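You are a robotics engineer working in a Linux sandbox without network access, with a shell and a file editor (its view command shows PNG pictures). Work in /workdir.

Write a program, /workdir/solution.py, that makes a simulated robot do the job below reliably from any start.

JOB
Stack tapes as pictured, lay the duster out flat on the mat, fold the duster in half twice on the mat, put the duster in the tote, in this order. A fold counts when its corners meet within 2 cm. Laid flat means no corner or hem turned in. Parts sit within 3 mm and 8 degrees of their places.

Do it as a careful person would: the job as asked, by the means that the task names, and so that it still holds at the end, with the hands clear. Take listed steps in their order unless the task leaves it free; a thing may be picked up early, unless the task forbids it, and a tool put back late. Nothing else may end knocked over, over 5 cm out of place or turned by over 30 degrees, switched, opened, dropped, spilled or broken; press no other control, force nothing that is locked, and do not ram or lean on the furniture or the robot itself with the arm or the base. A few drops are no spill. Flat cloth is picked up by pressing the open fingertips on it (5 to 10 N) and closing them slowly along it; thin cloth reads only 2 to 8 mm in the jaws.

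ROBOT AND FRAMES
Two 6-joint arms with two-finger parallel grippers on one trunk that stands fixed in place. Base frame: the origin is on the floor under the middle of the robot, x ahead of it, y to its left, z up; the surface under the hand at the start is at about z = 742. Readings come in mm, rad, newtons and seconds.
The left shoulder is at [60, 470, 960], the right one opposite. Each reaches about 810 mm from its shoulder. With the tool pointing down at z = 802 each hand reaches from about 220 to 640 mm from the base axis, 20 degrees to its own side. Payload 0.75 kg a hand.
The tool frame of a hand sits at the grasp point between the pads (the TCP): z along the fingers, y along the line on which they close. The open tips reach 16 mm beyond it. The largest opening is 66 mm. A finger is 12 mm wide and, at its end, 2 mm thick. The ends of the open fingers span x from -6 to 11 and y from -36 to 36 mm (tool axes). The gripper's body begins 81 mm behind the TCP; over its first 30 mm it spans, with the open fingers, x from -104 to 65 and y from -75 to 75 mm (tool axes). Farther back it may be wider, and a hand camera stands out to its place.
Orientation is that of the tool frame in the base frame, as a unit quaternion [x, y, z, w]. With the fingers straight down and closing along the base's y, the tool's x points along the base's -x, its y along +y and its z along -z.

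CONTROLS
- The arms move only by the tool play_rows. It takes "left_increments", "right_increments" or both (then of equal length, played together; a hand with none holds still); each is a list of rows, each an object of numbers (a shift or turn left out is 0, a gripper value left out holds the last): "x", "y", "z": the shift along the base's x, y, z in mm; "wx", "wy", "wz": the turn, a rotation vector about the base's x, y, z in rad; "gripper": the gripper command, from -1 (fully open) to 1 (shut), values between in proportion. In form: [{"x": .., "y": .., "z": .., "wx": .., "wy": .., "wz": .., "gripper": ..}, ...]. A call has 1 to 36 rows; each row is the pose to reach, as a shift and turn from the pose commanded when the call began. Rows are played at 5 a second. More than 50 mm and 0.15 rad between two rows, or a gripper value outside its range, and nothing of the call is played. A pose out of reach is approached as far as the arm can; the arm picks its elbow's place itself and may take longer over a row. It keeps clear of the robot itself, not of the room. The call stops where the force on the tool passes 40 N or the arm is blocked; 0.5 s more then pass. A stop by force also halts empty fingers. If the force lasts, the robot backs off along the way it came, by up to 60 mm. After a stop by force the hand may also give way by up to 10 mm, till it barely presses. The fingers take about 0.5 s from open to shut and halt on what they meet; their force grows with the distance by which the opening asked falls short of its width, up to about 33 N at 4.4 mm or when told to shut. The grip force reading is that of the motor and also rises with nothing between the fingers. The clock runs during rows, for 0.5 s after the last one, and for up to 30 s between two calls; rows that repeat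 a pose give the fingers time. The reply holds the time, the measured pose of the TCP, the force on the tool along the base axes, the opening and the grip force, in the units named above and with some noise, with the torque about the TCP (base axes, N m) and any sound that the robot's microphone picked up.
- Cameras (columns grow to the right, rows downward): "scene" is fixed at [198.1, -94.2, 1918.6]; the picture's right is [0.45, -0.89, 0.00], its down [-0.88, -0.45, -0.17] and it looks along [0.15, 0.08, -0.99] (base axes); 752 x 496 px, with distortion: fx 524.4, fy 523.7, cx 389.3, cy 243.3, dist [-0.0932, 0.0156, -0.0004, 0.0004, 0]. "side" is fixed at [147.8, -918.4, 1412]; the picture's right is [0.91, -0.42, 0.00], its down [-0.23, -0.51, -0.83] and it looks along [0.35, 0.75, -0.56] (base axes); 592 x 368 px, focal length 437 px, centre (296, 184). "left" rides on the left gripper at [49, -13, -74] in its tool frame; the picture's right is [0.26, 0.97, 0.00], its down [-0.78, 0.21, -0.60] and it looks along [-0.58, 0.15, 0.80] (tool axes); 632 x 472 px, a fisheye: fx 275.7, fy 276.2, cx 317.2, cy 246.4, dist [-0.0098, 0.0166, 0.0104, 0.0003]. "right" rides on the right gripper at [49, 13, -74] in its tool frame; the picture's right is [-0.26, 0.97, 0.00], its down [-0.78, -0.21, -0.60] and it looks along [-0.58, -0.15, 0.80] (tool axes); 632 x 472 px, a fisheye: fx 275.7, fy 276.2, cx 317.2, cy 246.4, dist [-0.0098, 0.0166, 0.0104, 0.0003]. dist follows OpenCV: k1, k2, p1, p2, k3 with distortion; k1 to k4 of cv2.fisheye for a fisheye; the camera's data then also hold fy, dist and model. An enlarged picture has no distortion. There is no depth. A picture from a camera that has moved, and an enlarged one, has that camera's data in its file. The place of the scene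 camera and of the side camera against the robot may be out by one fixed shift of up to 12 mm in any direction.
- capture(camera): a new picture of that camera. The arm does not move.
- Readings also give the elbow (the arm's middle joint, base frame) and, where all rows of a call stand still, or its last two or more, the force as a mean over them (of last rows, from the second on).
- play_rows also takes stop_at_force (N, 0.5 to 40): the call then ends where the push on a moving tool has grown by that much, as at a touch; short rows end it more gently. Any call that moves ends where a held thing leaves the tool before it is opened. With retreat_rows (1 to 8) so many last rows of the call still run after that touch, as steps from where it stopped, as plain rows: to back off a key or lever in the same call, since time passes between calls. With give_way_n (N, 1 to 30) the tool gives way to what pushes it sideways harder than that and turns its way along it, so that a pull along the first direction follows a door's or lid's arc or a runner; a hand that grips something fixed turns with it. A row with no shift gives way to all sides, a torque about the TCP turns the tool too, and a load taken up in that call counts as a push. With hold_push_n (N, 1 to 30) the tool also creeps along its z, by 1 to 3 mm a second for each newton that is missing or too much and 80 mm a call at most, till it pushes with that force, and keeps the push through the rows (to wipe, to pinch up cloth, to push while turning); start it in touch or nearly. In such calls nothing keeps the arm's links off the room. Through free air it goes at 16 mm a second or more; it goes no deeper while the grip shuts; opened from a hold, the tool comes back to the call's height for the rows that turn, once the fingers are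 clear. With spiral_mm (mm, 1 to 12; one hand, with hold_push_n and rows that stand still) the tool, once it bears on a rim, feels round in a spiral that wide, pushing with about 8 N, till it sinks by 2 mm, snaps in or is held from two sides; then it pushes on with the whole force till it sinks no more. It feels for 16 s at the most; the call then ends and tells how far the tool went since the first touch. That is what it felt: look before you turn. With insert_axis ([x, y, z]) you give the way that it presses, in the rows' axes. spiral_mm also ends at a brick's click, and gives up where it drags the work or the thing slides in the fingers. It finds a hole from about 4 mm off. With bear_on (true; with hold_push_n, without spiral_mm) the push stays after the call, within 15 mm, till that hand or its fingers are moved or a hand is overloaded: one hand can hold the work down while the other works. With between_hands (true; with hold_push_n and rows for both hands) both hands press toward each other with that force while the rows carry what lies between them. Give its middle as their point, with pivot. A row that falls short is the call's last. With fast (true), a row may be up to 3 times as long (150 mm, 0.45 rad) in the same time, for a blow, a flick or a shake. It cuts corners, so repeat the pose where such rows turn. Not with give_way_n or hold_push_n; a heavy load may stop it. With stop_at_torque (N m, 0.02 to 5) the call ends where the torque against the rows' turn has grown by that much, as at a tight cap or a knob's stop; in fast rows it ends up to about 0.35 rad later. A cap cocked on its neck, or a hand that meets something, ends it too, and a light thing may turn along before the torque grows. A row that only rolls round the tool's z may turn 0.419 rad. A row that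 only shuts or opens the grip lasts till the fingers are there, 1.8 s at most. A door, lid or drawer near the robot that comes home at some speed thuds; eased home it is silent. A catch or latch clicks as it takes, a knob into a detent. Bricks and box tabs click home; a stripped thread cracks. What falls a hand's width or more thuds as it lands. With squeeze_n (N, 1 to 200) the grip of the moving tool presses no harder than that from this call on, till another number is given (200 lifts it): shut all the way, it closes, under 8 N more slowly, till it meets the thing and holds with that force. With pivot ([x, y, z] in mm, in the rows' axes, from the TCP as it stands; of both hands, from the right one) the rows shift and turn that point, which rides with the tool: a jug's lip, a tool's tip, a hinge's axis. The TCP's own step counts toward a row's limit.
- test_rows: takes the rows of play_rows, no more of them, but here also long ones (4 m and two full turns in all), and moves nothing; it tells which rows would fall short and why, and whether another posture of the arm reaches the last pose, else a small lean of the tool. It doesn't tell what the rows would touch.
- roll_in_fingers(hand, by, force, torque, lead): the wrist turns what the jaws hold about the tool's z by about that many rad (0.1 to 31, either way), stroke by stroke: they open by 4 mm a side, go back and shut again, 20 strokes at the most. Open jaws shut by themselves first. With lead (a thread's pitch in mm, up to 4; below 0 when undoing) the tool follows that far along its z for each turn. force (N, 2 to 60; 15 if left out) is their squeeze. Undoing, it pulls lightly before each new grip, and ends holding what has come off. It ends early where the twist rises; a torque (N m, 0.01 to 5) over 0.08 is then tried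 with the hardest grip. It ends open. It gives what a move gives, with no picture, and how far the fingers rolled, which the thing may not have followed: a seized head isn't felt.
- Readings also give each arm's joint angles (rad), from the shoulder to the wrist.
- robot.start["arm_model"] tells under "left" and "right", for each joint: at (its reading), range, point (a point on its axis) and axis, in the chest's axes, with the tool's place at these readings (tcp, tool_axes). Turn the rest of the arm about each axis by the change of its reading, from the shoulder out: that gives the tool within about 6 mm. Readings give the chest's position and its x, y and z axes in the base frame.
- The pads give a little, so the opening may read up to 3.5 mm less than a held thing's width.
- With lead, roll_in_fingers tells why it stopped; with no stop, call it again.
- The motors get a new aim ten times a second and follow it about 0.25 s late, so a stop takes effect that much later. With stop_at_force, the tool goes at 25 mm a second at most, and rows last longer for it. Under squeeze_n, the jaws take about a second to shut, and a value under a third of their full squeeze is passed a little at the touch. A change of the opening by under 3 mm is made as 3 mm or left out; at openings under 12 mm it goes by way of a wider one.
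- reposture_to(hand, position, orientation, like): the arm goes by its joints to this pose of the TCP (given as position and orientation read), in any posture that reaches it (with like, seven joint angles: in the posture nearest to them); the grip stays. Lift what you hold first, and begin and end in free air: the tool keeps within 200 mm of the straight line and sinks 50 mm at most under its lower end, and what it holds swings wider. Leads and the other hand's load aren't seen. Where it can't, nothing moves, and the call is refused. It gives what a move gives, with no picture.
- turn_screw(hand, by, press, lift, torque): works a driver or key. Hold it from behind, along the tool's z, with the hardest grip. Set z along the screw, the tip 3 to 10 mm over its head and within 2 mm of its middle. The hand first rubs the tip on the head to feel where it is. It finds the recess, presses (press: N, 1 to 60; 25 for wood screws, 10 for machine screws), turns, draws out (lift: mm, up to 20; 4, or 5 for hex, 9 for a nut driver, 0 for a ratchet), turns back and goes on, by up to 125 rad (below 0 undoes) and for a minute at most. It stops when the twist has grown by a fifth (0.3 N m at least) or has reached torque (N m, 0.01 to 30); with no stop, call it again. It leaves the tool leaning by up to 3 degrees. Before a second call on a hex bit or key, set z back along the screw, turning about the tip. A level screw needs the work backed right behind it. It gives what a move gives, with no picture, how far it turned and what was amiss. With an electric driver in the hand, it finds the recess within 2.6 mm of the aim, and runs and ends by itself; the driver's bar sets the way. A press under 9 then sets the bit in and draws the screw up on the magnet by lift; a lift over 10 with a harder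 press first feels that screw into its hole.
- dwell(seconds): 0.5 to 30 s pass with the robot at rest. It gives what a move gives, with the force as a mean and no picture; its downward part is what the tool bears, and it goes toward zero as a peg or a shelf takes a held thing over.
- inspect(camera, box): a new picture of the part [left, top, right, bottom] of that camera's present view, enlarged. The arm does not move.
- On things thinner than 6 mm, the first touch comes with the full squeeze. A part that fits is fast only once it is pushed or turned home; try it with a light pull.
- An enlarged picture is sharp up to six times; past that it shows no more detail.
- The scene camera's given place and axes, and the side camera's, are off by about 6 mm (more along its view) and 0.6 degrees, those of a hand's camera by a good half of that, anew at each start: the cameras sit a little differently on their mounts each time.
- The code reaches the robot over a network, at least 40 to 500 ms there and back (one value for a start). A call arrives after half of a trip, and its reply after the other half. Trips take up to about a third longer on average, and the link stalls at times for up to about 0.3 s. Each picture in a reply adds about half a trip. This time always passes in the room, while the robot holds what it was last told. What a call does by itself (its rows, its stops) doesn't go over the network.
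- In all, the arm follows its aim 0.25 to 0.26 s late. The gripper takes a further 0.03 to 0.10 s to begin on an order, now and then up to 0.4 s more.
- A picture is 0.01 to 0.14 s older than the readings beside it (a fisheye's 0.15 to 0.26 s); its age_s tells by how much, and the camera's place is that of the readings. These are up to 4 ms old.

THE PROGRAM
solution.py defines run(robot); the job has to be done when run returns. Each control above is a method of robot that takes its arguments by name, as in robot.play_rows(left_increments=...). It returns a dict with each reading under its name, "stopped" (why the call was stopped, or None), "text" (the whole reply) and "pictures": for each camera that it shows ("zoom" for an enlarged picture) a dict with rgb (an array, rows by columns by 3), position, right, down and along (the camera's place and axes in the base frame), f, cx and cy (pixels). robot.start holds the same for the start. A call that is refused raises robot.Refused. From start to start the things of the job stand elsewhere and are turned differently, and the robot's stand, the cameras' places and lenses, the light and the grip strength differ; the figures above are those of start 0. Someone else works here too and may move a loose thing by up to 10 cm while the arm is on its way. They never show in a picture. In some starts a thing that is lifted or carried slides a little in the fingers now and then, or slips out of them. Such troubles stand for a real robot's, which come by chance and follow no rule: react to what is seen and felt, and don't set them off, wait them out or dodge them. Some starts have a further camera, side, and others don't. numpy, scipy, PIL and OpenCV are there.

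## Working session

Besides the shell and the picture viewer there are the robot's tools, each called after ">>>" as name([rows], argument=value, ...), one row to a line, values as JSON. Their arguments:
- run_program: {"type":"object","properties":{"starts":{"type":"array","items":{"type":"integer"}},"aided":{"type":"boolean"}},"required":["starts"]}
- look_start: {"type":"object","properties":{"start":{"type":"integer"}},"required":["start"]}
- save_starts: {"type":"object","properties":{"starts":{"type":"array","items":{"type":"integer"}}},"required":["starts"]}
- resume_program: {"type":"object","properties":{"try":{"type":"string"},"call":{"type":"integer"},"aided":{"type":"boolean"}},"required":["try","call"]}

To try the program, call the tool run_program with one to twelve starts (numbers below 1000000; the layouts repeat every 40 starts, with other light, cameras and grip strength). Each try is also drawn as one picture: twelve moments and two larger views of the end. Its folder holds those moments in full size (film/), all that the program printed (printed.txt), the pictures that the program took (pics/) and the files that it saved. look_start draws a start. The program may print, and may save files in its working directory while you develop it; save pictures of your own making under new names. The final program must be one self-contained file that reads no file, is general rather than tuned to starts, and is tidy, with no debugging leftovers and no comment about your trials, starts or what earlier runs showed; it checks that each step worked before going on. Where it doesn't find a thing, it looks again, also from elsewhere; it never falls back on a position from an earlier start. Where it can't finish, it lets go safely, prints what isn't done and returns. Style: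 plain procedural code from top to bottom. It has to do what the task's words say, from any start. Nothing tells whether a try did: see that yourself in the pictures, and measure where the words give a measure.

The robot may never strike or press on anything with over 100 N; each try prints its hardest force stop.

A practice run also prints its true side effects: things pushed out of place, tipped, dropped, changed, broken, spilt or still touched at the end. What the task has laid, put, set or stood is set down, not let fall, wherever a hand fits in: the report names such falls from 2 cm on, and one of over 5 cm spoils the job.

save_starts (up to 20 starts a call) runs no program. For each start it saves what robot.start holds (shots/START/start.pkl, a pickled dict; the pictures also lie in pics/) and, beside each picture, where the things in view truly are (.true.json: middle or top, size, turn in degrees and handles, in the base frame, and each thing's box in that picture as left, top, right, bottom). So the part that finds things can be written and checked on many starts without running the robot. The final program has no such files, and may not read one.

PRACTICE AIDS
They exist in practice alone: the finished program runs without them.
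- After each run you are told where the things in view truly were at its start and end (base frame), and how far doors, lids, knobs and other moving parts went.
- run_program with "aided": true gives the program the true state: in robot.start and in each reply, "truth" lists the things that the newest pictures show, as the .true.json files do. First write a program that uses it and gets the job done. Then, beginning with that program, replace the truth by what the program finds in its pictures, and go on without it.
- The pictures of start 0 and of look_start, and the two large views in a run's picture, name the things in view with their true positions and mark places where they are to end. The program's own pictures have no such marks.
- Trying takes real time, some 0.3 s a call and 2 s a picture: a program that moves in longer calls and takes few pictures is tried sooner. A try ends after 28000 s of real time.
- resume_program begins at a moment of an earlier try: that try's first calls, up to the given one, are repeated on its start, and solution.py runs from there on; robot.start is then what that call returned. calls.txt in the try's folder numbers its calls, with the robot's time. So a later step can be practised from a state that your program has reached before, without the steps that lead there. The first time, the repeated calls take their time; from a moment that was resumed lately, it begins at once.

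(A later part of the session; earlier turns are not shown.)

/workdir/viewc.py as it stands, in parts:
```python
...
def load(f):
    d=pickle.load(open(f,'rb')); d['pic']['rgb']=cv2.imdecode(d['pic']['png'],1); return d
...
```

```bash
cd /workdir; cat src/d_calib.py src/e_tapes.py
```

```text
# ---------------------------------------------------------------- the mat and the calibration

def on_mat(x, y):
    """The place x ahead of and y to the left of the mat's middle, along the mat's own edges."""
    middle, yaw = state["mat"]
    return middle + x * heading(yaw) + y * across(heading(yaw))


def mat_outline(mat):
    """Points on the mat's rim, with the rim's direction and its outward normal."""
    middle, yaw = mat
    axes = np.array([heading(yaw), across(heading(yaw))])
    corners = middle + (MAT_HALF * [[-1, -1], [1, -1], [1, 1], [-1, 1]]) @ axes
    shares = np.linspace(0.03, 0.97, 24)
    points = np.array([at(a + s * (b - a), MAT_Z) for a, b in zip(corners, np.roll(corners, -1, 0)) for s in shares])
    tangents = np.repeat(unit(np.c_[np.roll(corners, -1, 0) - corners, np.zeros(4)]), len(shares), 0)
    return points, tangents, np.cross(tangents, UP)


def mat_edge(pic, pose, width, mat=None):
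    """The mat's rim as the picture shows it: grey within, bright without."""
    dim, strong = smooth(pic["rgb"].min(2), 0.8), smooth(pic["rgb"].max(2), 0.8)
    white = np.percentile(dim, 88)

    def strength(lines):
        low, high = sample(dim, lines), sample(strong, lines)
        inside, outside = low[:, :-12], low[:, 12:]
        fits = (inside > 0.15 * white) & (inside < 0.68 * outside) & (outside > 0.45 * white)
        return rise(low) * (fits & (high[:, :-12] < 1.7 * inside))

    points, tangents, normals = mat_outline(mat or state["mat"])
    pixels, normals = edge_normals(pic, points, tangents, normals, pose)
    pixels, height = strongest_steps(pixels, normals, width, strength)
    seen = height > 0.04 * white
    return points[seen], pixels[seen], normals[seen]


def find_mat(pic):
    """The mat's middle and yaw: the grey rectangle with bright table all round."""
    step = 4.0
    colours, origin = plan_view(pic, (500, 0), 700, MAT_Z, step)
    grey = np.log(np.maximum(colours.min(2), 0) + 15)
    inner, outer = (tuple(int(v) for v in (2 * MAT_HALF[::-1] + margin) / step) for margin in (0, 32))
    core = tuple(v - 8 for v in inner)
    centre = (grey.shape[1] - 1) / 2
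    best = (-np.inf,)
    for yaw in np.radians(np.arange(-45, 46, 2)):
        warp = cv2.getRotationMatrix2D((centre, centre), -np.degrees(yaw), 1)
        turned = cv2.warpAffine(grey, warp, grey.shape[::-1], borderMode=cv2.BORDER_REPLICATE)
        sums = [cv2.boxFilter(turned, -1, size, normalize=False) for size in (core, inner, outer)]
        areas = [np.prod(size) for size in (core, inner, outer)]
        score = (sums[2] - sums[1]) / (areas[2] - areas[1]) - (sums[1] - sums[0]) / (areas[1] - areas[0])
        row, column = np.unravel_index(score.argmax(), score.shape)
        if score.max() > best[0]:
            column, row = cv2.invertAffineTransform(warp) @ (column, row, 1)
            best = (score.max(), origin + step * np.array([row, column]), yaw)
    if best[0] < 0.25:
        return None
    values = np.r_[best[1], best[2]]
    for width in (8, 4):
        _, pixels, normals = edge = mat_edge(pic, pic["pose"], width, (values[:2], values[2]))
        local = (edge[0][:, :2] - values[:2]) @ np.array([heading(values[2]), across(heading(values[2]))]).T

        def misfit(v):
            places = v[:2] + local @ np.array([heading(v[2]), across(heading(v[2]))])
            return edge_misfit(pic, (np.c_[places, np.full(len(places), MAT_Z)], pixels, normals), pic["pose"])

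        if len(pixels) < 40:
            return None
        values = least_squares(misfit, values, loss="soft_l1", x_scale=[1, 1, 0.005]).x
    return values[:2], values[2]


def calibrate_scene():
    """Find the mat, then set the scene camera's pose so that the mat's rim fits its enlarged picture."""
    for _ in range(3):
        state["scene"] = look("scene")
        state["mat"] = find_mat(state["scene"])
        if state["mat"]:
            break
    else:
        raise Unfinished("the mat was not found")
    place, axes = state["scene_pose"] = state["scene"]["pose"]
    middle = at(state["mat"][0], MAT_Z)
    pic = look_closely(middle, 280)

    def posed(v):
        return middle + turn(v[3:]) @ (place - middle) + v[:3], turn(v[3:]) @ axes

    values = np.zeros(6)
    for width in (10, 4):
        edge = mat_edge(pic, posed(values), width)
        values = least_squares(lambda v: np.r_[edge_misfit(pic, edge, posed(v)), v[:3] / 20, v[3:] / 0.012],
                               values, loss="soft_l1", f_scale=0.5, x_scale=[1] * 3 + [0.002] * 3).x
    state["scene"]["pose"] = state["scene_pose"] = posed(values)


def finger_outline():
    """Points on the edges of the open fingers that the hand camera sees against the room (tool frame)."""
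    points, tangents, normals = [], [], []
    for side in (-1, 1):
        edges = [((0, 33 * side, 16), (1, 0, 0), (0, -side, 0), np.linspace(2, 8, 6)),
                 ((0, 33 * side, 16), (-0.356, 0.097 * side, -1), (0, -side, 0), np.linspace(3, 28, 8)),
                 ((9.8, 34.9 * side, 16), (0.197, 0.448 * side, -1), (1, 0, 0), np.linspace(3, 25, 8))]
        for start, tangent, normal, distances in edges:
            points += [np.add(start, np.multiply(tangent, d)) for d in distances]
            tangents += [tangent] * len(distances)
            normals += [normal] * len(distances)
    return np.array(points), np.array(tangents, float), np.array(normals, float)


def camera_in_tool(pic):
    place, rotation = pic["read"]
    return rotation.T @ (pic["given"][0] - place), rotation.T @ pic["given"][1]


def finger_edge(pics):
    """The fingers' edges in a hand's pictures, which tell how the camera sits on its mount."""
    pic = pics[-1]
    grey = smooth(np.sort([p["rgb"].mean(2) for p in pics], axis=0)[-2:].mean(0), 0.7)
    place, axes = camera_in_tool(pic)
    points, tangents, normals = finger_outline()
    shifts = np.mgrid[-12:12.1:1, -12:12.1:1, -12:12.1:2].reshape(3, -1).T @ axes.T
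    seen = [sample(np.log(grey + 10), project(pic, ((points + side * normals)[None] - shifts[:, None]).reshape(-1, 3),
                                              (place, axes))) for side in (1.2, -1.2)]
    pose = place + shifts[np.nan_to_num(seen[0] - seen[1]).reshape(len(shifts), -1).mean(1).argmax()], axes
    pixels, normals = edge_normals(pic, points, tangents, normals, pose)
    pixels, _ = strongest_steps(pixels, normals, 6, lambda lines: rise(sample(grey, lines)))
    return pic, (points, pixels, normals)


ERROR_SPREAD = np.array([0.012] * 3 + [0.035] * 3 + [0.008, 0.008, 0.015] + [15, 15, 4] + [4] * 3 + [0.006] * 3)


def fit_errors(hand, slack=0.5):
    """Fit the arm's errors to all that its camera has seen of the mat's rim and of the fingers."""
    def misfit(scaled):
        errors = scaled * ERROR_SPREAD
        parts = [edge_misfit(pic, pic["edge"], hand_camera_pose(pic, errors)) for pic in state["views"][hand]]
        if hand in state["fingers"]:
            pic, edge = state["fingers"][hand]
            parts.append(0.5 * edge_misfit(pic, edge, mounted(camera_in_tool(pic), errors)))
        misses = np.concatenate(parts)
        return np.r_[slack * np.sign(misses) * np.sqrt(np.log1p((misses / slack) ** 2)), 0.5 * scaled]

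    state["errors"][hand] = ERROR_SPREAD * least_squares(misfit, state["errors"][hand] / ERROR_SPREAD, max_nfev=15).x


def calibrate_hand(hand):
    """Look at the mat from several poses and fit the arm's errors."""
    side = SIDE[hand]
    views = state["views"][hand]
    for x, y, height, twist, lean in ((-150, 150, 230, 0.0, 0.0), (-160, 130, 140, -0.9, 0.0), (-160, -20, 150, -0.3, 0.3),
                                      (-60, 60, 190, 0.5, 0.45), (-40, 180, 130, 0.9, 0.0), (20, 150, 150, 0.0, 0.3)):
        point = at(on_mat(x, side * y), MAT_Z + height)
        yaw = outward(hand, point) - side * twist
        move({hand: [reaching(hand, point, yaw, lean)]}, step=45, rest=4, widths={hand: OPENING})
        trust_reading(hand, 0.3)
        views.append(look(hand))
    state["fingers"][hand] = finger_edge(views)
    for width in (45, 25, 10, 4):
        for pic in views:
            pic["edge"] = mat_edge(pic, hand_camera_pose(pic, state["errors"][hand]), width)
        fit_errors(hand, max(0.6, width / 6))
    misses = np.concatenate([edge_misfit(pic, pic["edge"], hand_camera_pose(pic, state["errors"][hand])) for pic in views])
    return (abs(misses) < 1.5).sum() > 150


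def begin(robot):
    state.clear()
    start = robot.start
    state.update(robot=robot, reading=start, fingers={}, views={hand: [] for hand in HANDS},
                 errors={hand: np.zeros(18) for hand in HANDS},
                 shoulder={hand: np.add(start["chest position"], start["arm_model"][hand]["point"][1]) for hand in HANDS})
    state["aim"] = {hand: read_pose(hand) for hand in HANDS}


def calibrate():
    park()
    calibrate_scene()
    for hand in HANDS:
        if not any(calibrate_hand(hand) for _ in range(2)):
            raise Unfinished("the %s hand could not be calibrated" % hand)
        park([hand])


# ---------------------------------------------------------------- seeing the tapes and the tote

def colour_of(rgb):
    """A colour's name, by its hue, which glare does not change."""
    red, green, blue = rgb - rgb.min()
    if max(red, green, blue) < (0.38 if blue > max(red, green) else 0.17) * (rgb.max() + 20):
        return "black"
    return "blue" if blue > max(red, green) else "green" if green > 2 * red else "red" if red > 2.5 * green else "yellow"


def circle(centre, radius, rotation=np.eye(3), count=48):
    angles = np.linspace(0, 2 * np.pi, count, endpoint=False)
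    return centre + radius * np.column_stack([np.cos(angles), np.sin(angles), 0 * angles]) @ rotation.T


def colour_around(pic, centre):
    """The colour of most of the face of a tape whose top has this centre."""
    pixels = project(pic, circle(centre, 23.5))
    colours = np.column_stack([sample(smooth(pic["rgb"][..., i], 1), pixels) for i in range(3)])
    names = [colour_of(rgb) for rgb in colours if np.isfinite(rgb).all()] or [None]
    return max(set(names), key=names.count)


def core_shade(colours):
    """Brightness in which a tape's cardboard core stands out from its face, whatever its colour."""
    return np.log(np.maximum(colours.min(-1), 0) + 15)


def peg_shade(colours):
    """Brightness in which the peg's top stands out from the chamfer round it."""
    return 3 * np.log(np.maximum(colours[..., :2].mean(-1), 0) + 15)


def tape_evidence(shade_at):
    """Along one radius: a core brighter than the hole, and either brighter than the face or a rim further out."""
    hole, core, face, rim, beyond = (shade_at(radius) for radius in (13.9, 16.7, 19.5, 26.5, 31.5))
    return np.clip(core - hole, -0.3, 0.3) + np.clip(np.maximum(core - face, abs(rim - beyond) - abs(face - rim)), -0.3, 0.3)


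def held_tape_evidence(shade_at):
    """Along one radius: a core brighter than the face, whatever shows through the hole."""
    return np.clip(2 * (shade_at(16.7) - shade_at(19.3)), -0.6, 0.6)


def peg_evidence(shade_at):
    """Along one radius: an even top, a darker chamfer and then something else."""
    middle, top, chamfer, beyond = (shade_at(radius) for radius in (7.5, 10.0, 12.7, 15.6))
    return 1.3 * np.clip(top - chamfer - abs(middle - top), -0.3, 0.3) + 0.7 * np.minimum(abs(beyond - chamfer), 0.3)


def find_rings(pic, shade, evidence, middle, half, z):
    """Centres of the round things on the level z near middle that give evidence all round, best first."""
    step, margin = 0.8, 42
    colours, origin = plan_view(pic, middle, np.add(half, margin * step), z, step)
    values = shade(smooth(colours, 0.6))
    rows, columns = np.subtract(values.shape, 2 * margin)

    def shifted(offset):
        row, column = margin + np.round(offset / step).astype(int)
        return values[row:row + rows, column:column + columns]

    score = smooth(np.mean([evidence(lambda radius: shifted(radius * heading(angle)))
                            for angle in np.linspace(0, 2 * np.pi, 24, endpoint=False)], axis=0), 0.8)
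    peaks = np.argwhere((score > 0.33) & (score == cv2.dilate(score, np.ones((51, 51), np.uint8))))
    if DEV.get('scores') is not None: DEV['scores'].append(np.sort(score[score == cv2.dilate(score, np.ones((51, 51), np.uint8))])[::-1][:6])  # DEV
    return [at(origin + step * (peak + margin), z) for peak in sorted(peaks, key=lambda peak: -score[tuple(peak)])]


def fit_ring(pic, shade, radius, centre, rotation, freedoms):
    """Refine the pose of a circle that is bright within; freedoms lists the shifts (0 to 2) and turns (3 to 5) to vary."""
    values = smooth(shade(pic["rgb"].astype(np.float32)), 1.0)

    def posed(free):
        change = np.zeros(6)
        change[freedoms] = free
        return centre + rotation @ change[:3], rotation @ turn(change[3:] / 20)

    def contrast(free):
        place, axes = posed(free)
        inner, outer = (sample(values, project(pic, circle(place, radius + gap, axes))) for gap in (-0.6, 0.6))
        return np.nan_to_num(np.tanh(1.5 * (inner - outer))).mean()

    free = np.zeros(len(freedoms))
    for size in (2.0, 0.7):
        simplex = np.vstack([free, free + size * np.eye(len(free))])
        free = minimize(lambda v: -contrast(v), free, method="Nelder-Mead",
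                        options=dict(initial_simplex=simplex, xatol=0.03, fatol=1e-4)).x
    return (*posed(free), contrast(free))


def find_tapes(pic, middle, half, z=MAT_Z + TAPE_HEIGHT - 1):
    """The centre of each tape's top, by colour."""
    tapes = {}
    for centre in find_rings(pic, core_shade, tape_evidence, middle, half, z):
        tapes.setdefault(colour_around(pic, centre), centre)
    return tapes


def find_tote(pic):
    """The tote's middle and the yaw of its long side, or None."""
    colours, origin = plan_view(pic, on_mat(0, -335), 330, TOTE_RIM_Z, 2.0)
    red, green, blue = np.moveaxis(colours, -1, 0)
    mask = ((blue - red > 0.3 * (blue + 15)) & (blue > green)).astype(np.uint8)
    mask = cv2.morphologyEx(mask, cv2.MORPH_OPEN, np.ones((2, 2), np.uint8))
    for contour in cv2.findContours(mask, cv2.RETR_EXTERNAL, cv2.CHAIN_APPROX_SIMPLE)[0]:
        middle, size, angle = cv2.minAreaRect((origin + 2 * contour[:, 0, ::-1] - 1).astype(np.float32))
        if max(size) > 200 and DEV.get('scores') is not None: DEV['scores'].append(np.round(size))  # DEV
        if np.allclose(sorted(size)[::-1], 2 * TOTE_HALF, atol=22):
            return np.array(middle), wrap(np.radians(angle + 90 * (size[1] > size[0])), np.pi)
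    return None


def tote_point(x, y):
    middle, yaw = state["tote"]
    return middle + x * heading(yaw) + y * across(heading(yaw))


def see_tote():
    """Clear the view and note where the tote stands now."""
    park()
    for pic in (lambda: look("scene"), lambda: look_closely(at(on_mat(0, -335), MAT_Z), 330), lambda: look("right")):
        state["tote"] = find_tote(pic())
        if state["tote"]:
            return
    raise Unfinished("the tote was not found")


def is_stacked(level):
    """Whether the tape of this level shows on the peg."""
    top = at(tote_point(-PEG_OFFSET, 0), TOTE_FLOOR_Z + (level + 1) * TAPE_HEIGHT)
    return colour_around(look_closely(top, 90), top) == TAPE_ORDER[level]


def see_tapes(colour):
    """The loose tapes, searched for until the one of this colour is among them."""
    tapes = {}
    for camera, y in (("scene", 330), ("scene", -160), ("left", 350), ("left", 80), ("right", -100), ("right", -335)):
        middle = at(on_mat(0, y), MAT_Z)
        if camera in HANDS:
            move({camera: [reaching(camera, at(on_mat(0, y), 940))]}, step=45, rest=2)
        found = find_tapes(look(camera) if camera in HANDS else look_closely(middle, 330), middle, (220, 290))
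        tapes.update({name: top for name, top in found.items() if norm(top[:2] - tote_point(-PEG_OFFSET, 0)) > 30})
        park()
        if colour in tapes:
            return tapes
    raise Unfinished("the %s tape was not found" % colour)


# ---------------------------------------------------------------- stacking the tapes

def handover_spot():
    """A place on the mat that both hands reach."""
    return np.array([on_mat(-130, 0)[0], state["shoulder"]["right"][1] + 455])


def tape_grip(hand, top, obstacles):
    """The rotation in which the hand can take the tape with most room for its fingers, or None."""
    obstacles = obstacles[norm(obstacles - top[:2]) > TAPE_RADIUS + 3]
    spot = at(handover_spot(), MAT_Z)
    needed = least_lean(hand, spot, outward(hand, spot), spare=30) if hand == "left" else 0.0
    options = []
    for twist in np.linspace(-1.5, 1.5, 21):
        yaw = outward(hand, top) + twist
        lean = least_lean(hand, at(top, MAT_Z), yaw, most=0.6, spare=14)
        if lean is not None:
            room = min(norm(obstacles - top[:2] - side * 36 * across(heading(yaw))).min() for side in (-1, 1))
            options.append((max(0, 17 - room) + 2 * abs(twist) + 5 * lean, yaw, max(lean, needed)))
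    return tool(*min(options)[1:]) if options else None


def obstacles_round(colour, tapes):
    """Points on the outline of everything that a finger should not land on."""
    walls = [(-160, -115), (160, -115), (160, 115), (-160, 115), (-160, -115), (-70, -115), (-70, 115)]
    parts = [line(tote_point(*a), tote_point(*b), 60) for a, b in zip(walls, walls[1:])]
    parts.append(circle(at(tote_point(-PEG_OFFSET, 0), 0), TAPE_RADIUS)[:, :2])
    parts += [circle(top, TAPE_RADIUS)[:, :2] for name, top in tapes.items() if name != colour]
    duster = cloth_outline(state["scene"], on_mat(0, 100), (260, 560))
    return np.vstack(parts + ([] if duster is None else [duster]))


def holds_tape(hand):
    return 50 < grip_width(hand) < 61


def held_tape(hand):
    """The pose of the held tape's top."""
    place, rotation = where(hand)
    return place + rotation @ state["held"][0], rotation @ state["held"][1]


def note_held_tape(hand, top, axes):
    place, rotation = where(hand)
    state["held"] = rotation.T @ (top - place), rotation.T @ axes


def measure_held_tape(hand, pic):
    """See how the tape sits in the fingers now."""
    top, axes = held_tape(hand)
    guesses = [centre for drop in (0, 4, 8, 12, -4)
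               for centre in find_rings(pic, core_shade, held_tape_evidence, top, 14, top[2] - drop)[:1]]
    fits = [fit_ring(pic, core_shade, CORE_RADIUS, centre, axes, [0, 1, 2, 4]) for centre in guesses]
    if fits:
        note_held_tape(hand, *max(fits, key=lambda fit: fit[2])[:2])
    note('held', hand, len(fits), state['held'][0], np.degrees(np.arcsin(state['held'][1][0, 2])).round(1), [round(float(f[2]), 2) for f in fits])  # DEV


def tape_pose(hand, xy, z):
    """The hand's pose that holds the tape level over xy with its underside at z."""
    rotation = turn(outward(hand, xy) * UP) @ state["held"][1].T
    return at(xy, z + TAPE_HEIGHT) - rotation @ state["held"][0], rotation


def carry_tape(hand, stops, step=30.0, rest=0, **options):
    """Take the tape through stops (xy, underside); tells whether it is still held."""
    move({hand: [tape_pose(hand, *stop) for stop in stops]}, step, rest, **options)
    return holds_tape(hand)


def underside(hand):
    return held_tape(hand)[0][2] - TAPE_HEIGHT


def pick_tape(hand, colour, tapes):
    """Grip the tape across its rim; tells whether that worked."""
    for _ in range(4):
        top = tapes[colour]
        rotation = tape_grip(hand, top, obstacles_round(colour, tapes))
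        if rotation is None:
            return False
        route = [reaching(hand, at(top, 860), yaw_of(rotation))] if tip(hand)[2] > 860 else []
        move({hand: route + [tip_pose(top + 42 * UP, rotation)]}, rest=1, widths={hand: OPENING})
        seen = find_tapes(look(hand), top, 130)
        note('pick', hand, colour, top, seen.get(colour), 'twist %.2f' % wrap(yaw_of(rotation) - outward(hand, top)), 'lean %.2f' % norm(tilt_of(rotation)))  # DEV
        if colour not in seen:
            return False
        tapes.update(seen)
        if norm(seen[colour] - top) < 10:
            break
    else:
        return False
    top = tapes[colour]
    grip = at(top[:2] + 1.5 * heading(outward(hand, top)), top[2] - 15)
    trust_reading(hand)
    move({hand: [tip_pose(grip + 25 * UP, rotation)]}, step=12, rest=1)
    settle({hand: tip_pose(grip + 23 * UP, rotation)}, 2.0, 5.0, 2)
    trust_reading(hand)
    move({hand: [tip_pose(grip, rotation)]}, step=12, rest=1)
    show(hand, 'round tape %s' % grip)  # DEV
    if tip(hand)[2] > grip[2] + 6:
        return False
    set_grip({hand: 0.0}, 3)
    note_held_tape(hand, top, turn(yaw_of(rotation) * UP))
    return holds_tape(hand)


def lower_tape(hand, xy, z):
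    """Lower the held tape until its underside rests at z; tells whether it got there."""
    for _ in range(3):
        state["aim"][hand][0][2] = read_pose(hand)[0][2]
        if not carry_tape(hand, [(xy, z - 1.5)], 10, 1, stop_at_force=20):
            return False
        show(hand, 'lowered %.1f' % (underside(hand) - z))  # DEV
        if underside(hand) < z + 3:
            return True
    return False


def hand_over_tape():
    """The left hand sets its tape down where the right one reaches it."""
    spot, here = handover_spot(), held_tape("left")[0][:2]
    if not carry_tape("left", [(here, MAT_Z + 50), ((spot[0], 0.7 * here[1] + 0.3 * spot[1]), MAT_Z + 42), (spot, MAT_Z + 30)], rest=1):
        return False
    measure_held_tape("left", look("left"))
    return lower_tape("left", spot, MAT_Z) or holds_tape("left")


def find_peg():
    """With a tape in the right hand, look straight down on the peg; its place, or None."""
    rough = tote_point(-PEG_OFFSET, 0)
    view, here = rough + 45 * heading(outward("right", rough)), held_tape("right")[0][:2]
    beside = view + unit(here - view) * min(norm(here - view), 170)
    way = [(here, MAT_Z + 50), (beside, MAT_Z + 60)] if underside("right") < PEG_TOP_Z else []
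    if not carry_tape("right", way + [(beside if way else here, PEG_TOP_Z + 35), (view, PEG_TOP_Z + 24)], rest=1):
        return None
    pic = look("right")
    measure_held_tape("right", pic)
    keep_pic('peg', pic)  # DEV
    for centre in find_rings(pic, peg_shade, peg_evidence, rough, 20, PEG_TOP_Z):
        return fit_ring(pic, peg_shade, PEG_TOP_RADIUS, centre, np.eye(3), [0, 1])[0][:2]
    return None


def thread_tape(level):
    """Slide the right hand's tape down the peg onto the stack; tells whether it got there."""
    for _ in range(4):
        peg = find_peg()
        note('peg', peg, tote_point(-PEG_OFFSET, 0))  # DEV
        if not holds_tape("right"):
            return False
        if peg is None:
            carry_tape("right", [(on_mat(-100, -100), PEG_TOP_Z + 30)])
            state["tote"] = find_tote(look("scene")) or state["tote"]
            continue
        trust_reading("right")
        carry_tape("right", [(peg, PEG_TOP_Z + 12)], 20, 1)
        settle({"right": tape_pose("right", peg, PEG_TOP_Z + 7)}, 1.2, 4.0, 3)
        trust_reading("right")
        note('over peg', held_tape('right')[0] - at(peg, PEG_TOP_Z + 19))  # DEV
        if not carry_tape("right", [(peg, PEG_TOP_Z - 12)], 7, 1, stop_at_force=15):
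            return False
        note('on peg', held_tape('right')[0] - at(peg, PEG_TOP_Z + 19)); show('right')  # DEV
        if underside("right") < PEG_TOP_Z - 7 and lower_tape("right", peg, TOTE_FLOOR_Z + level * TAPE_HEIGHT):
            return True
        carry_tape("right", [(held_tape("right")[0][:2], PEG_TOP_Z + 40)], 15)
    if holds_tape("right"):
        carry_tape("right", [(handover_spot(), PEG_TOP_Z + 30), (handover_spot(), MAT_Z + 25)])
        lower_tape("right", handover_spot(), MAT_Z)
    return False


def leave_tape(hand):
    """Open the hand and lift it straight off."""
    if grip_width(hand) < 62:
        set_grip({hand: OPENING}, 2)
    here, yaw = tip(hand), yaw_of(aimed(hand)[1])
    move({hand: [raised(aimed(hand), 40), reaching(hand, at(here, max(here[2] + 40, 875)), yaw)]}, step=25)


def stack_tape(level):
    colour = TAPE_ORDER[level]
    for _ in range(8):
        see_tote()
        if is_stacked(level):
            return
        state["scene"] = look("scene")
        tapes = see_tapes(colour)
        top = tapes[colour]
        if least_lean("right", at(top, MAT_Z), outward("right", top), most=0.2, spare=8) is None:
            passed = pick_tape("left", colour, tapes) and hand_over_tape()
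            leave_tape("left")
            if not passed:
                continue
            tapes[colour] = at(handover_spot(), MAT_Z + TAPE_HEIGHT)
            park()
        if pick_tape("right", colour, tapes):
            thread_tape(level)
        leave_tape("right")
    raise Unfinished("the %s tape could not be put on the peg" % colour)
```

```bash
cd /workdir; cat v.py vp.py viewc.py mont.py; ls runs; ls runs/035_start0; cat start0/pics/000_scene.true.json 2>/dev/null | head -80; ls shots/0 shots/0/pics
```

```text
import sys,glob,cv2,numpy as np
from viewc import load,draw
from mont import mont
# v.py COLS SIZE files : cloth plan views and raw pictures in one montage
size=int(sys.argv[2]); ims=[]
for f in sys.argv[3:]:
    if f.endswith('_cloth.pkl'): im=draw(f,(215,215),430/size)[0]
    elif f.endswith('.png'): im=cv2.imread(f)
    else:
        d=load(f); im=d['pic']['rgb'][:,:,::-1].astype(np.float32); im=np.ascontiguousarray(np.clip(im*235/np.percentile(im,99.5),0,255).astype(np.uint8))
        cv2.putText(im,f.split('/')[-2][:3]+' '+f.split('/')[-1][:-4],(3,24),0,.8,(255,255,0),2)
    k=size/max(im.shape[:2]); ims.append(cv2.resize(im,None,fx=k,fy=k,interpolation=cv2.INTER_AREA))
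mont(ims,'tmp/m.png',int(sys.argv[1]))
import sys,glob,cv2,numpy as np
from viewc import load
from mont import mont
ims=[]
for f in sys.argv[3:]:
    d=load(f); im=d['pic']['rgb'][:,:,::-1].astype(np.float32); im=np.ascontiguousarray(np.clip(im*235/np.percentile(im,99.5),0,255).astype(np.uint8))
    cv2.putText(im,f.split('/')[-2][4:]+' '+f.split('/')[-1][:-4],(3,20),0,.7,(255,255,0),2); ims.append(im)
mont(ims,'tmp/m.png',int(sys.argv[1]),int(sys.argv[2]) or None)
import sys,glob,pickle,cv2,numpy as np
import solution as s
from mont import mont
def load(f):
    d=pickle.load(open(f,'rb')); d['pic']['rgb']=cv2.imdecode(d['pic']['png'],1); return d
def draw(f,half=(230,300),step=1.3,mid=None):
    d=load(f); o=d.get('outline'); m=(o.min(0)+o.max(0))/2 if mid is None else mid
    im,org=s.plan_view(d['pic'],m,half,744,step); im=np.maximum(im,0); im=np.ascontiguousarray(np.clip(im*230/np.percentile(im,99),0,255).astype(np.uint8)[::-1,::-1,::-1])
    P=lambda p:(int(im.shape[1]-1-(p[1]-org[1])/step),int(im.shape[0]-1-(p[0]-org[0])/step))
    for k,c in enumerate(d.get('corners',[])): cv2.circle(im,P(c),3,(0,0,255),-1)
    for c in d.get('marks',[]): cv2.circle(im,P(c),6,(255,0,0),1)
    cv2.putText(im,f.split('/')[-2][4:]+' '+f.split('/')[-1][:3]+' '+str(d['truth'].get('duster',{}).get('lies_open',''))+' '+str(d.get('tag') or ''),(3,14),0,.45,(255,255,0),1)
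    return im,P,d
if __name__=='__main__':
    cols=int(sys.argv[1]); h=int(sys.argv[2]); step=float(sys.argv[3])
    mont([draw(f,(h,h),step)[0] for f in sys.argv[4:]],'tmp/m.png',cols)
import sys, cv2, numpy as np, os
def mont(files, out, cols=3, w=None):
    ims=[cv2.imread(f) if isinstance(f,str) else f for f in files]
    if w: ims=[cv2.resize(i,(w,int(i.shape[0]*w/i.shape[1])),interpolation=cv2.INTER_AREA) for i in ims]
    H=max(i.shape[0] for i in ims); W=max(i.shape[1] for i in ims)
    rows=(len(ims)+cols-1)//cols
    o=np.zeros((rows*H,cols*W,3),np.uint8)
    for k,i in enumerate(ims):
        i=i.copy()
        if isinstance(files[k],str): cv2.putText(i,os.path.basename(files[k])[:-4],(3,14),0,0.5,(255,255,0),1)
        o[k//cols*H:k//cols*H+i.shape[0],k%cols*W:k%cols*W+i.shape[1]]=i
    cv2.imwrite(out,o)
if __name__=='__main__':
    mont(sys.argv[4:],sys.argv[1],int(sys.argv[2]),int(sys.argv[3]) or None)
002_start0
003_start0
003_start1
003_start17
003_start3
004_start0
004_start1
004_start17
004_start3
005_start0
005_start1
005_start10
005_start17
005_start3
005_start7
006_start10
007_start0
007_start11
007_start17
007_start2
007_start4
007_start5
007_start6
007_start8
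008_start0
008_start1
008_start10
008_start17
008_start3
008_start4
008_start5
008_start6
008_start7
009_start4
009_start6
010_start0
010_start1
010_start10
010_start12
010_start17
010_start3
010_start5
010_start7
011_start0
012_start0
013_start0
014_start0
015_start0
016_start0
017_start0
018_start0
019_start0
020_start0
021_start0
022_start0
023_start0
024_start0
025_start0
026_start0
027_start0
028_start0
029_start0
030_start0
031_start0
032_start0
033_start0
034_start0
035_start0
250_cloth.pkl
250_state.pkl
252_p_left.pkl
253_p_right.pkl
261_bed.pkl
262_p_left.pkl
263_p_right.pkl
269_p_left.pkl
270_mid.pkl
270_p_right.pkl
274_p_lowleft.pkl
275_low.pkl
275_p_lowright.pkl
280_cloth.pkl
280_state.pkl
282_p_left.pkl
283_p_right.pkl
291_bed.pkl
292_p_left.pkl
293_p_right.pkl
297_p_left.pkl
298_held.pkl
298_p_right.pkl
302_p_left.pkl
303_mid.pkl
303_p_right.pkl
307_p_lowleft.pkl
308_low.pkl
308_p_lowright.pkl
313_cloth.pkl
313_state.pkl
calls.txt
film
film.png
notes.txt
pics
printed.txt
solution.py
shots/0:
pics
start.pkl

shots/0/pics:
000_left.json
000_left.png
000_left.true.json
000_right.json
000_right.png
000_right.true.json
000_scene.json
000_scene.png
000_scene.true.json
000_side.json
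000_side.png
000_side.true.json
```

View /workdir/start0/pics/000_scene.png

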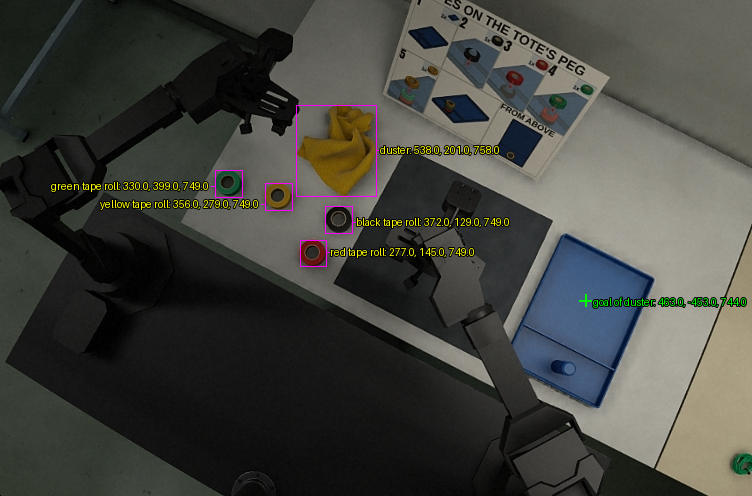

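```bash
cd /workdir; python3 -c "
import json;d=json.load(open('shots/0/pics/000_scene.true.json'))
for t in (d if isinstance(d,list) else d.get('things',d)): print(t)
"; cat runs/030_start0/printed.txt; cat runs/030_start0/notes.txt | cut -c1-220; cat runs/030_start0/solution.py | tail -n 25
```

```text
{'name': 'black tape roll', 'centre': [372.0, 129.0, 749.0], 'size': [58.0, 58.0, 19.0], 'yaw': 34.0, 'tilt': 0, 'foot_top_z': [740.0, 759.0], 'box': [325, 206, 352, 233]}
{'name': 'red tape roll', 'centre': [277.0, 145.0, 749.0], 'size': [58.0, 58.0, 19.0], 'yaw': 92.0, 'tilt': 0, 'foot_top_z': [740.0, 759.0], 'box': [300, 240, 326, 266]}
{'name': 'green tape roll', 'centre': [330.0, 399.0, 749.0], 'size': [58.0, 58.0, 19.0], 'yaw': 91.0, 'tilt': 0, 'foot_top_z': [740.0, 759.0], 'box': [215, 170, 242, 197]}
{'name': 'yellow tape roll', 'centre': [356.0, 279.0, 749.0], 'size': [58.0, 58.0, 19.0], 'yaw': -162.0, 'tilt': 0, 'foot_top_z': [740.0, 759.0], 'box': [265, 183, 292, 210]}
{'name': 'duster', 'centre': [538.0, 201.0, 758.0], 'corners': [[429.0, 141.0, 745.0], [550.0, 126.0, 773.0], [628.0, 246.0, 743.0], [465.0, 296.0, 741.0]], 'top_z': 804.0, 'own_corners': [[592.0, 240.0, 741.0], [631.0, 174.0, 754.0], [463.0, 193.0, 741.0], [465.0, 296.0, 741.0]], 'lies_open': 0.26, 'box': [296, 105, 376, 196]}
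{'name': 'mat', 'top': [418.0, -118.0, 742.0], 'size': [380.0, 360.0], 'yaw': -90.0}
{'name': 'tote', 'top': [463.0, -453.0, 744.0], 'size': [220.0, 220.0], 'yaw': -90.0}
[290 481s 37r] swept left tip [287.5 -30.7 746.8] lag [-7.5 -2.1  0.5] [ 0.2  0.1 -0.1] F [-4.6, 5.3, 12.6] w 11.5 gf 0.0
[290 481s 37r] swept right tip [ 288.2 -145.5  748.2] lag [-8.   0.6 -0.3] [-0.4  1.3 -0.1] F [-5.6, -5.9, 12.0] w 12.2 gf 0.1
[293 488s 55r]  left tip [286.5 -24.7 773.3] lag [ 0. -0.  0.] [-0. -0.  0.] F [3.2, -8.6, -4.1] w 3.6 gf 8.0
[294 488s 57r]  right tip [ 287.4 -145.6  782.8] lag [0. 0. 0.] [-0. -0.  0.] F [1.0, 4.4, -6.1] w 4.3 gf 33.2
[295 488s 58r] [[134, 102, 761], [146, 99, 749], [-135, 111, 770], [-136, 96, 790]]
[296 491s 64r] drawn left tip [251.7 -25.1 906.8] lag [ 3.9 -0.9 -5.2] [0.5 0.5 0.2] F [0.6, -4.8, -3.6] w 3.6 gf 7.4
[297 491s 65r] drawn right tip [ 250.4 -147.5  911.1] lag [ 1.6 -1.1 -0.9] [-0.1  0.3 -0.1] F [-0.4, 3.3, -5.0] w 4.3 gf 33.5
[301 495s 76r] bottom left [  8.2 -10. ]
[302 495s 78r] bottom right [ 14.9 -11.1]
[305 500s 91r] low [2.  0.2 1.5] left tip [423.  -35.  756.5] lag [2.1 0.2 1.5] [-0.   0.1  0.4] F [-6.1, 5.0, 2.7] w 3.6 gf 7.6
[306 500s 92r] low [-0.6  1.8  2. ] right tip [ 426.6 -155.4  757. ] lag [-0.6  1.6  2. ] [0.4 0.4 0.2] F [-7.3, -1.7, 3.3] w 4.7 gf 33.1
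[312 509s 111r] cloth open 0.26 0.26 [[22, 110, 752], [30, 99, 745], [19, 98, 762], [43, 90, 744]]
[312 509s 111r] flat? open 0.259 sides [174.  157.2 154.1 165.8] gaps [ 6.3  2.8  0.7 19. ] stray 12.5 at [[-122.0, 103.0], [-107.0, -54.0], [47.0, -53.0], [52.0, 113.0]]
    return dict(left=a, right=b) if a[1] > b[1] else dict(left=b, right=a)
def variant():
    p = '/workdir/tmp/variant'; k = int(open(p).read()); open(p, 'w').write(str(k + 1)); return k
def sweep(ways, follow):
    starts = {h: aimed(h) for h in ways}; W = max(map(grip_width, ways))
    ws = np.r_[np.arange(W - 5, 13, -5), 12]
    play({h: [(starts[h][0] + at(follow * (W - w) / 2 * ways[h], 0), starts[h][1]) for w in ws] for h in ways}, {h: ws for h in ways})
    for h in ways: show(h, 'swept')
    set_grip({h: 0 for h in ways}, 1)
@guarded
def run(robot):
    load_state(robot, '/workdir/runs/029_start0/289_bed.pkl')
    lean = dict(left=0.52, right=0.52); tops = dict(left=3, right=5)
    mid, yaw = held_hem(); way = heading(yaw)
    sweep({h: way for h in HANDS}, 1.1)
    box = (230, 110, 430, 260)
    lift_off(HANDS)
    for h in HANDS: snap(h, h + 'up', box); show(h)
    look('scene'); note(np.c_[from_mat(true_corners()), true_corners()[:, 2]].round().astype(int).tolist())
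    keep_state('held')
    DEV['tab'] = 32
    mid, yaw = held_hem()
    far = mid[:2] + (25 - from_mat(mid)[0]) / np.cos(yaw) * heading(yaw)
    flip(far, 122, lean, tops)
    o = see_duster(); lies_flat(o)
```

```bash
cd /workdir; python3 v.py 3 520 runs/022_start0/248_cloth.pkl $(ls runs/026_start0/*_cloth.pkl | tail -n 2) $(ls runs/028_start0/*_cloth.pkl | tail -n 2) $(ls runs/030_start0/*_cloth.pkl | tail -n 1)
```

```text
(no output)
```

View /workdir/tmp/m.png

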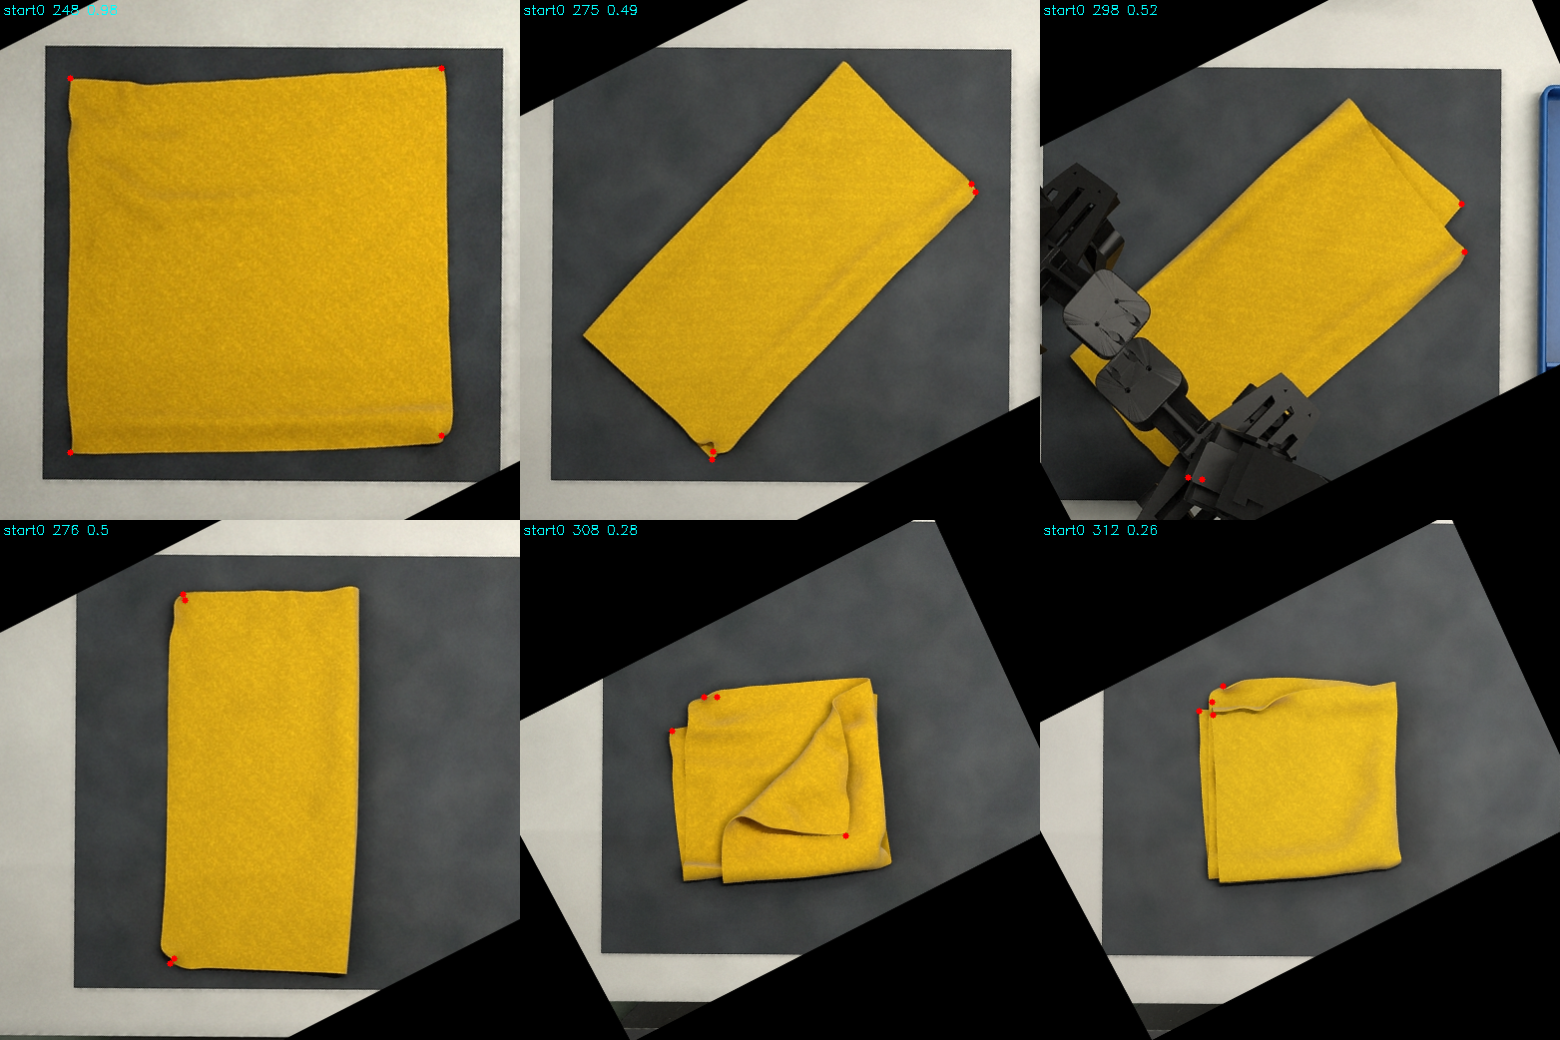

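```bash
cd /workdir; for r in 026 027 028 029 031 032 033 034; do echo "=== $r"; awk '/^def variant|^def short_end/{f=1} f' runs/${r}_start0/solution.py | tail -n 28 | grep -v -e '^def variant' -e "p = '/workdir/tmp/variant'" | cut -c1-200; done | head -230
```

```text
=== 026
def short_end(o):
    c = fit_box(o); sides = [(c[k], c[k - 1]) for k in range(4) if norm(c[k] - c[k - 1]) < 230]
    a, b = min(sides, key=lambda s: s[0][0] + s[1][0])
    return dict(left=a, right=b) if a[1] > b[1] else dict(left=b, right=a)
@guarded
def run(robot):
    load_state(robot, '/workdir/runs/022_start0/261_held.pkl')
    drape(on_mat(8, 0), np.radians(42), 0.0)
    o = see_duster(); lies_flat(o)
    ok = take_hem(short_end(o), 0.3)
    note(ok)
    for h in HANDS: snap(h, h)
    keep_state('held')
    if ok: drape(on_mat(-40, 70), 0.0, 0.3)
    else: release()
    o = see_duster(); lies_flat(o)
=== 027
def short_end(o):
    c = fit_box(o); sides = [(c[k], c[k - 1]) for k in range(4) if norm(c[k] - c[k - 1]) < 230]
    a, b = min(sides, key=lambda s: s[0][0] + s[1][0])
    return dict(left=a, right=b) if a[1] > b[1] else dict(left=b, right=a)
@guarded
def run(robot):
    load_state(robot, '/workdir/runs/026_start0/275_state.pkl')
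    o = see_duster()
    lean = dict(left=0.62, right=0.45)
    ok = take_hem(short_end(o), lean, dict(left=7, right=3))
    note(ok)
    for h in HANDS: snap(h, h)
    keep_state('held')
    if ok: drape(on_mat(-40, 70), 0.0, lean)
    else: release()
    o = see_duster(); lies_flat(o)
=== 028
def short_end(o):
    c = fit_box(o); sides = [(c[k], c[k - 1]) for k in range(4) if norm(c[k] - c[k - 1]) < 230]
    a, b = min(sides, key=lambda s: s[0][0] + s[1][0])
    return dict(left=a, right=b) if a[1] > b[1] else dict(left=b, right=a)
@guarded
def run(robot):
    load_state(robot, '/workdir/runs/022_start0/261_held.pkl')
    drape(on_mat(-5, 20), np.radians(85), 1, dict(left=0, right=0))
    o = see_duster(); lies_flat(o)
    lean = dict(left=0.52, right=0.52); tops = dict(left=3, right=5)
    c = short_end(o)
    ok = take_hem(c, lean, tops)
    note(ok)
    keep_state('held')
    mid, yaw = held_hem()
    far = mid[:2] + (5 - from_mat(mid)[0]) / np.cos(yaw) * heading(yaw)
    if ok: flip(far, norm(c['left'] - c['right']) - 28, lean, tops)
    else: release()
    o = see_duster(); lies_flat(o)
=== 029
def short_end(o):
    c = fit_box(o); sides = [(c[k], c[k - 1]) for k in range(4) if norm(c[k] - c[k - 1]) < 230]
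    a, b = min(sides, key=lambda s: s[0][0] + s[1][0])
    return dict(left=a, right=b) if a[1] > b[1] else dict(left=b, right=a)
@guarded
def run(robot):
    load_state(robot, '/workdir/runs/028_start0/276_state.pkl')
    o = see_duster()
    lean = dict(left=0.52, right=0.52); tops = dict(left=3, right=5)
    c = short_end(o)
    yaw = bearing(c["left"] - c["right"]) - np.pi / 2
    way, along = heading(yaw), across(heading(yaw))
    W = 46.
    grips = {h: (c[h] + (W / 2 - 7) * way - 15 * SIDE[h] * along, hem_rotation(h, yaw, lean)) for h in HANDS}
    hover(grips, W); touch_down(grips); bed_fingers(grips, 8.)
    keep_state('bed')
    box = (230, 110, 430, 260)
    for h in HANDS: snap(h, h + '46', box); show(h, 'off %s' % (tip(h) - at(grips[h][0], MAT_Z)))
    for w in (34, 24, 14, 0):
        set_grip({h: w for h in HANDS}, 2)
        for h in HANDS: snap(h, h + str(w), box); show(h)
    lift_off(HANDS)
    for h in HANDS: snap(h, h + 'up', box); show(h)
=== 031
def tc(tag=''):
    look('scene'); c = true_corners()
    note(tag, np.c_[from_mat(c), c[:, 2]].round().astype(int).tolist(), 'spread %.0f' % norm(c[:, None] - c[None]).max())
def iron(hand, corner, out, inset=30, width=48, roll=0.03):
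    start = corner - inset * out
    rot = pinch_rotation(hand, start, bearing(out) + np.pi / 2)
    sense = np.sign(rot[:2, 1] @ out)
    out = sense * unit(rot[:2, 1]); start = corner - inset * out
    rot = turn(sense * roll * unit(np.cross(rot[:, 1], UP))) @ rot
    grips = {hand: (start, rot)}
    hover(grips, 0.); touch_down(grips)
    play({hand: [aimed(hand)] * 5}, hold_push_n=4, insert_axis=[0, 0, -1]); show(hand, 'pressed roll %.1f' % np.degrees(sense * roll_of(hand)))
    box = (230, 110, 430, 260)
    snap(hand, hand + 'a', box)
    ws = np.linspace(14, width, 6); a = aimed(hand)
    play({hand: [(a[0] + at((w / 2 + 4) * out, 0), a[1]) for w in ws]}, {hand: ws}); show(hand, 'ironed %s' % (tip(hand)[:2] - start - width / 2 * out))
    snap(hand, hand + 'b', box)
    lift_off([hand]); snap(hand, hand + 'c', box)
@guarded
def run(robot):
    load_state(robot, '/workdir/runs/028_start0/276_state.pkl')
    tc('start')
    state['reading'] = robot.dwell(seconds=10); tc('dwelt')
    c = named_corners(see_duster())
    iron('left', c['nl'], unit((-1, 1))); park(); tc('near ironed')
    iron('left', c['fl'], unit((1, 1))); 
    o = see_duster(); lies_flat(o)
=== 032
    a, b = min(sides, key=lambda s: s[0][0] + s[1][0])
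    return dict(left=a, right=b) if a[1] > b[1] else dict(left=b, right=a)
def tc(tag=''):
    look('scene'); c = true_corners()
    note(tag, np.c_[from_mat(c), c[:, 2]].round().astype(int).tolist(), 'spread %.0f' % norm(c[:, None] - c[None]).max())
@guarded
def run(robot):
    load_state(robot, '/workdir/runs/028_start0/266_mid.pkl')
    k = variant()
    height, slide, dz = [(28, 0, 0), (13, 34, -4), (22, 40, -12), (13, 0, 0)][k]
    lean = dict(left=0, right=0); span = 292
    goal = (on_mat(146, 101) + on_mat(-160, 109)) / 2; yaw = bearing(on_mat(-160, 109) - on_mat(146, 101)) - np.pi / 2
    tab = 20
    S = lambda d, z: (at(goal - d * heading(yaw), MAT_Z + z), yaw)
    for d, z in ((tab + 28, 45), (tab + 10, height + 9), (tab, height)):
        for h in HANDS: trust_reading(h)
        carry_hem([S(d, z)], span, lean, 12, 1)
    for h in HANDS: show(h, 'low %s' % ((tip(h) - hem_points(S(tab, height)[0], yaw, span)[h]) @ turn(yaw * UP)))
    if slide:
        set_grip({h: 14 for h in HANDS}, 1)
        for h in HANDS: trust_reading(h)
        carry_hem([S(tab - 10, height + dz), S(tab - slide - 7, height + dz)], span, lean, 8, 0)
        for h in HANDS: show(h, 'slid')
    release()
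    park(); tc(str(k)); c = true_corners()
    note('top-bottom', [((c[a] - c[b]) @ turn(yaw * UP)).round().tolist() for a, b in ((3, 2), (0, 1))])
=== 033
    a, b = min(sides, key=lambda s: s[0][0] + s[1][0])
    return dict(left=a, right=b) if a[1] > b[1] else dict(left=b, right=a)
def tc(tag=''):
    look('scene'); c = true_corners()
    note(tag, np.c_[from_mat(c), c[:, 2]].round().astype(int).tolist(), 'spread %.0f' % norm(c[:, None] - c[None]).max())
@guarded
def run(robot):
    load_state(robot, '/workdir/runs/028_start0/266_mid.pkl')
    k = variant()
    height, slide, dz = [(28, 0, 0), (13, 34, -4), (22, 40, -12), (13, 0, 0)][k]
    lean = dict(left=0, right=0); span = 292
    goal = (on_mat(146, 101) + on_mat(-160, 109)) / 2; yaw = bearing(on_mat(-160, 109) - on_mat(146, 101)) - np.pi / 2
    tab = 20
    S = lambda d, z: (at(goal - d * heading(yaw), MAT_Z + z), yaw)
    for d, z in ((tab + 28, 45), (tab + 10, height + 9), (tab, height)):
        for h in HANDS: trust_reading(h)
        carry_hem([S(d, z)], span, lean, 12, 1)
    for h in HANDS: show(h, 'low %s' % ((tip(h) - hem_points(S(tab, height)[0], yaw, span)[h]) @ turn(yaw * UP)))
    if slide:
        set_grip({h: 14 for h in HANDS}, 1)
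        for h in HANDS: trust_reading(h)
        carry_hem([S(tab - 10, height + dz), S(tab - slide - 7, height + dz)], span, lean, 8, 0)
        for h in HANDS: show(h, 'slid')
    release()
    park(); tc(str(k)); c = true_corners()
    note('top-bottom', [((c[a] - c[b]) @ turn(yaw * UP)).round().tolist() for a, b in ((3, 2), (0, 1))])
=== 034
    a, b = min(sides, key=lambda s: s[0][0] + s[1][0])
    return dict(left=a, right=b) if a[1] > b[1] else dict(left=b, right=a)
def tc(tag=''):
    look('scene'); c = true_corners()
    note(tag, np.c_[from_mat(c), c[:, 2]].round().astype(int).tolist(), 'spread %.0f' % norm(c[:, None] - c[None]).max())
@guarded
def run(robot):
    load_state(robot, '/workdir/runs/028_start0/266_mid.pkl')
    k = variant()
    height, slide, dz = [(28, 0, 0), (13, 34, -4), (22, 40, -12), (13, 0, 0)][k]
    lean = dict(left=0, right=0); span = 292
    goal = (on_mat(146, 101) + on_mat(-160, 109)) / 2; yaw = bearing(on_mat(-160, 109) - on_mat(146, 101)) - np.pi / 2
    tab = 20
    S = lambda d, z: (at(goal - d * heading(yaw), MAT_Z + z), yaw)
    for d, z in ((tab + 28, 45), (tab + 10, height + 9), (tab, height)):
        for h in HANDS: trust_reading(h)
        carry_hem([S(d, z)], span, lean, 12, 1)
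    for h in HANDS: show(h, 'low %s' % ((tip(h) - hem_points(S(tab, height)[0], yaw, span)[h]) @ turn(yaw * UP)))
    if slide:
        set_grip({h: 14 for h in HANDS}, 1)
        for h in HANDS: trust_reading(h)
        carry_hem([S(tab - 10, height + dz), S(tab - slide - 7, height + dz)], span, lean, 8, 0)
        for h in HANDS: show(h, 'slid')
    release()
    park(); tc(str(k)); c = true_corners()
    note('top-bottom', [((c[a] - c[b]) @ turn(yaw * UP)).round().tolist() for a, b in ((3, 2), (0, 1))])
```

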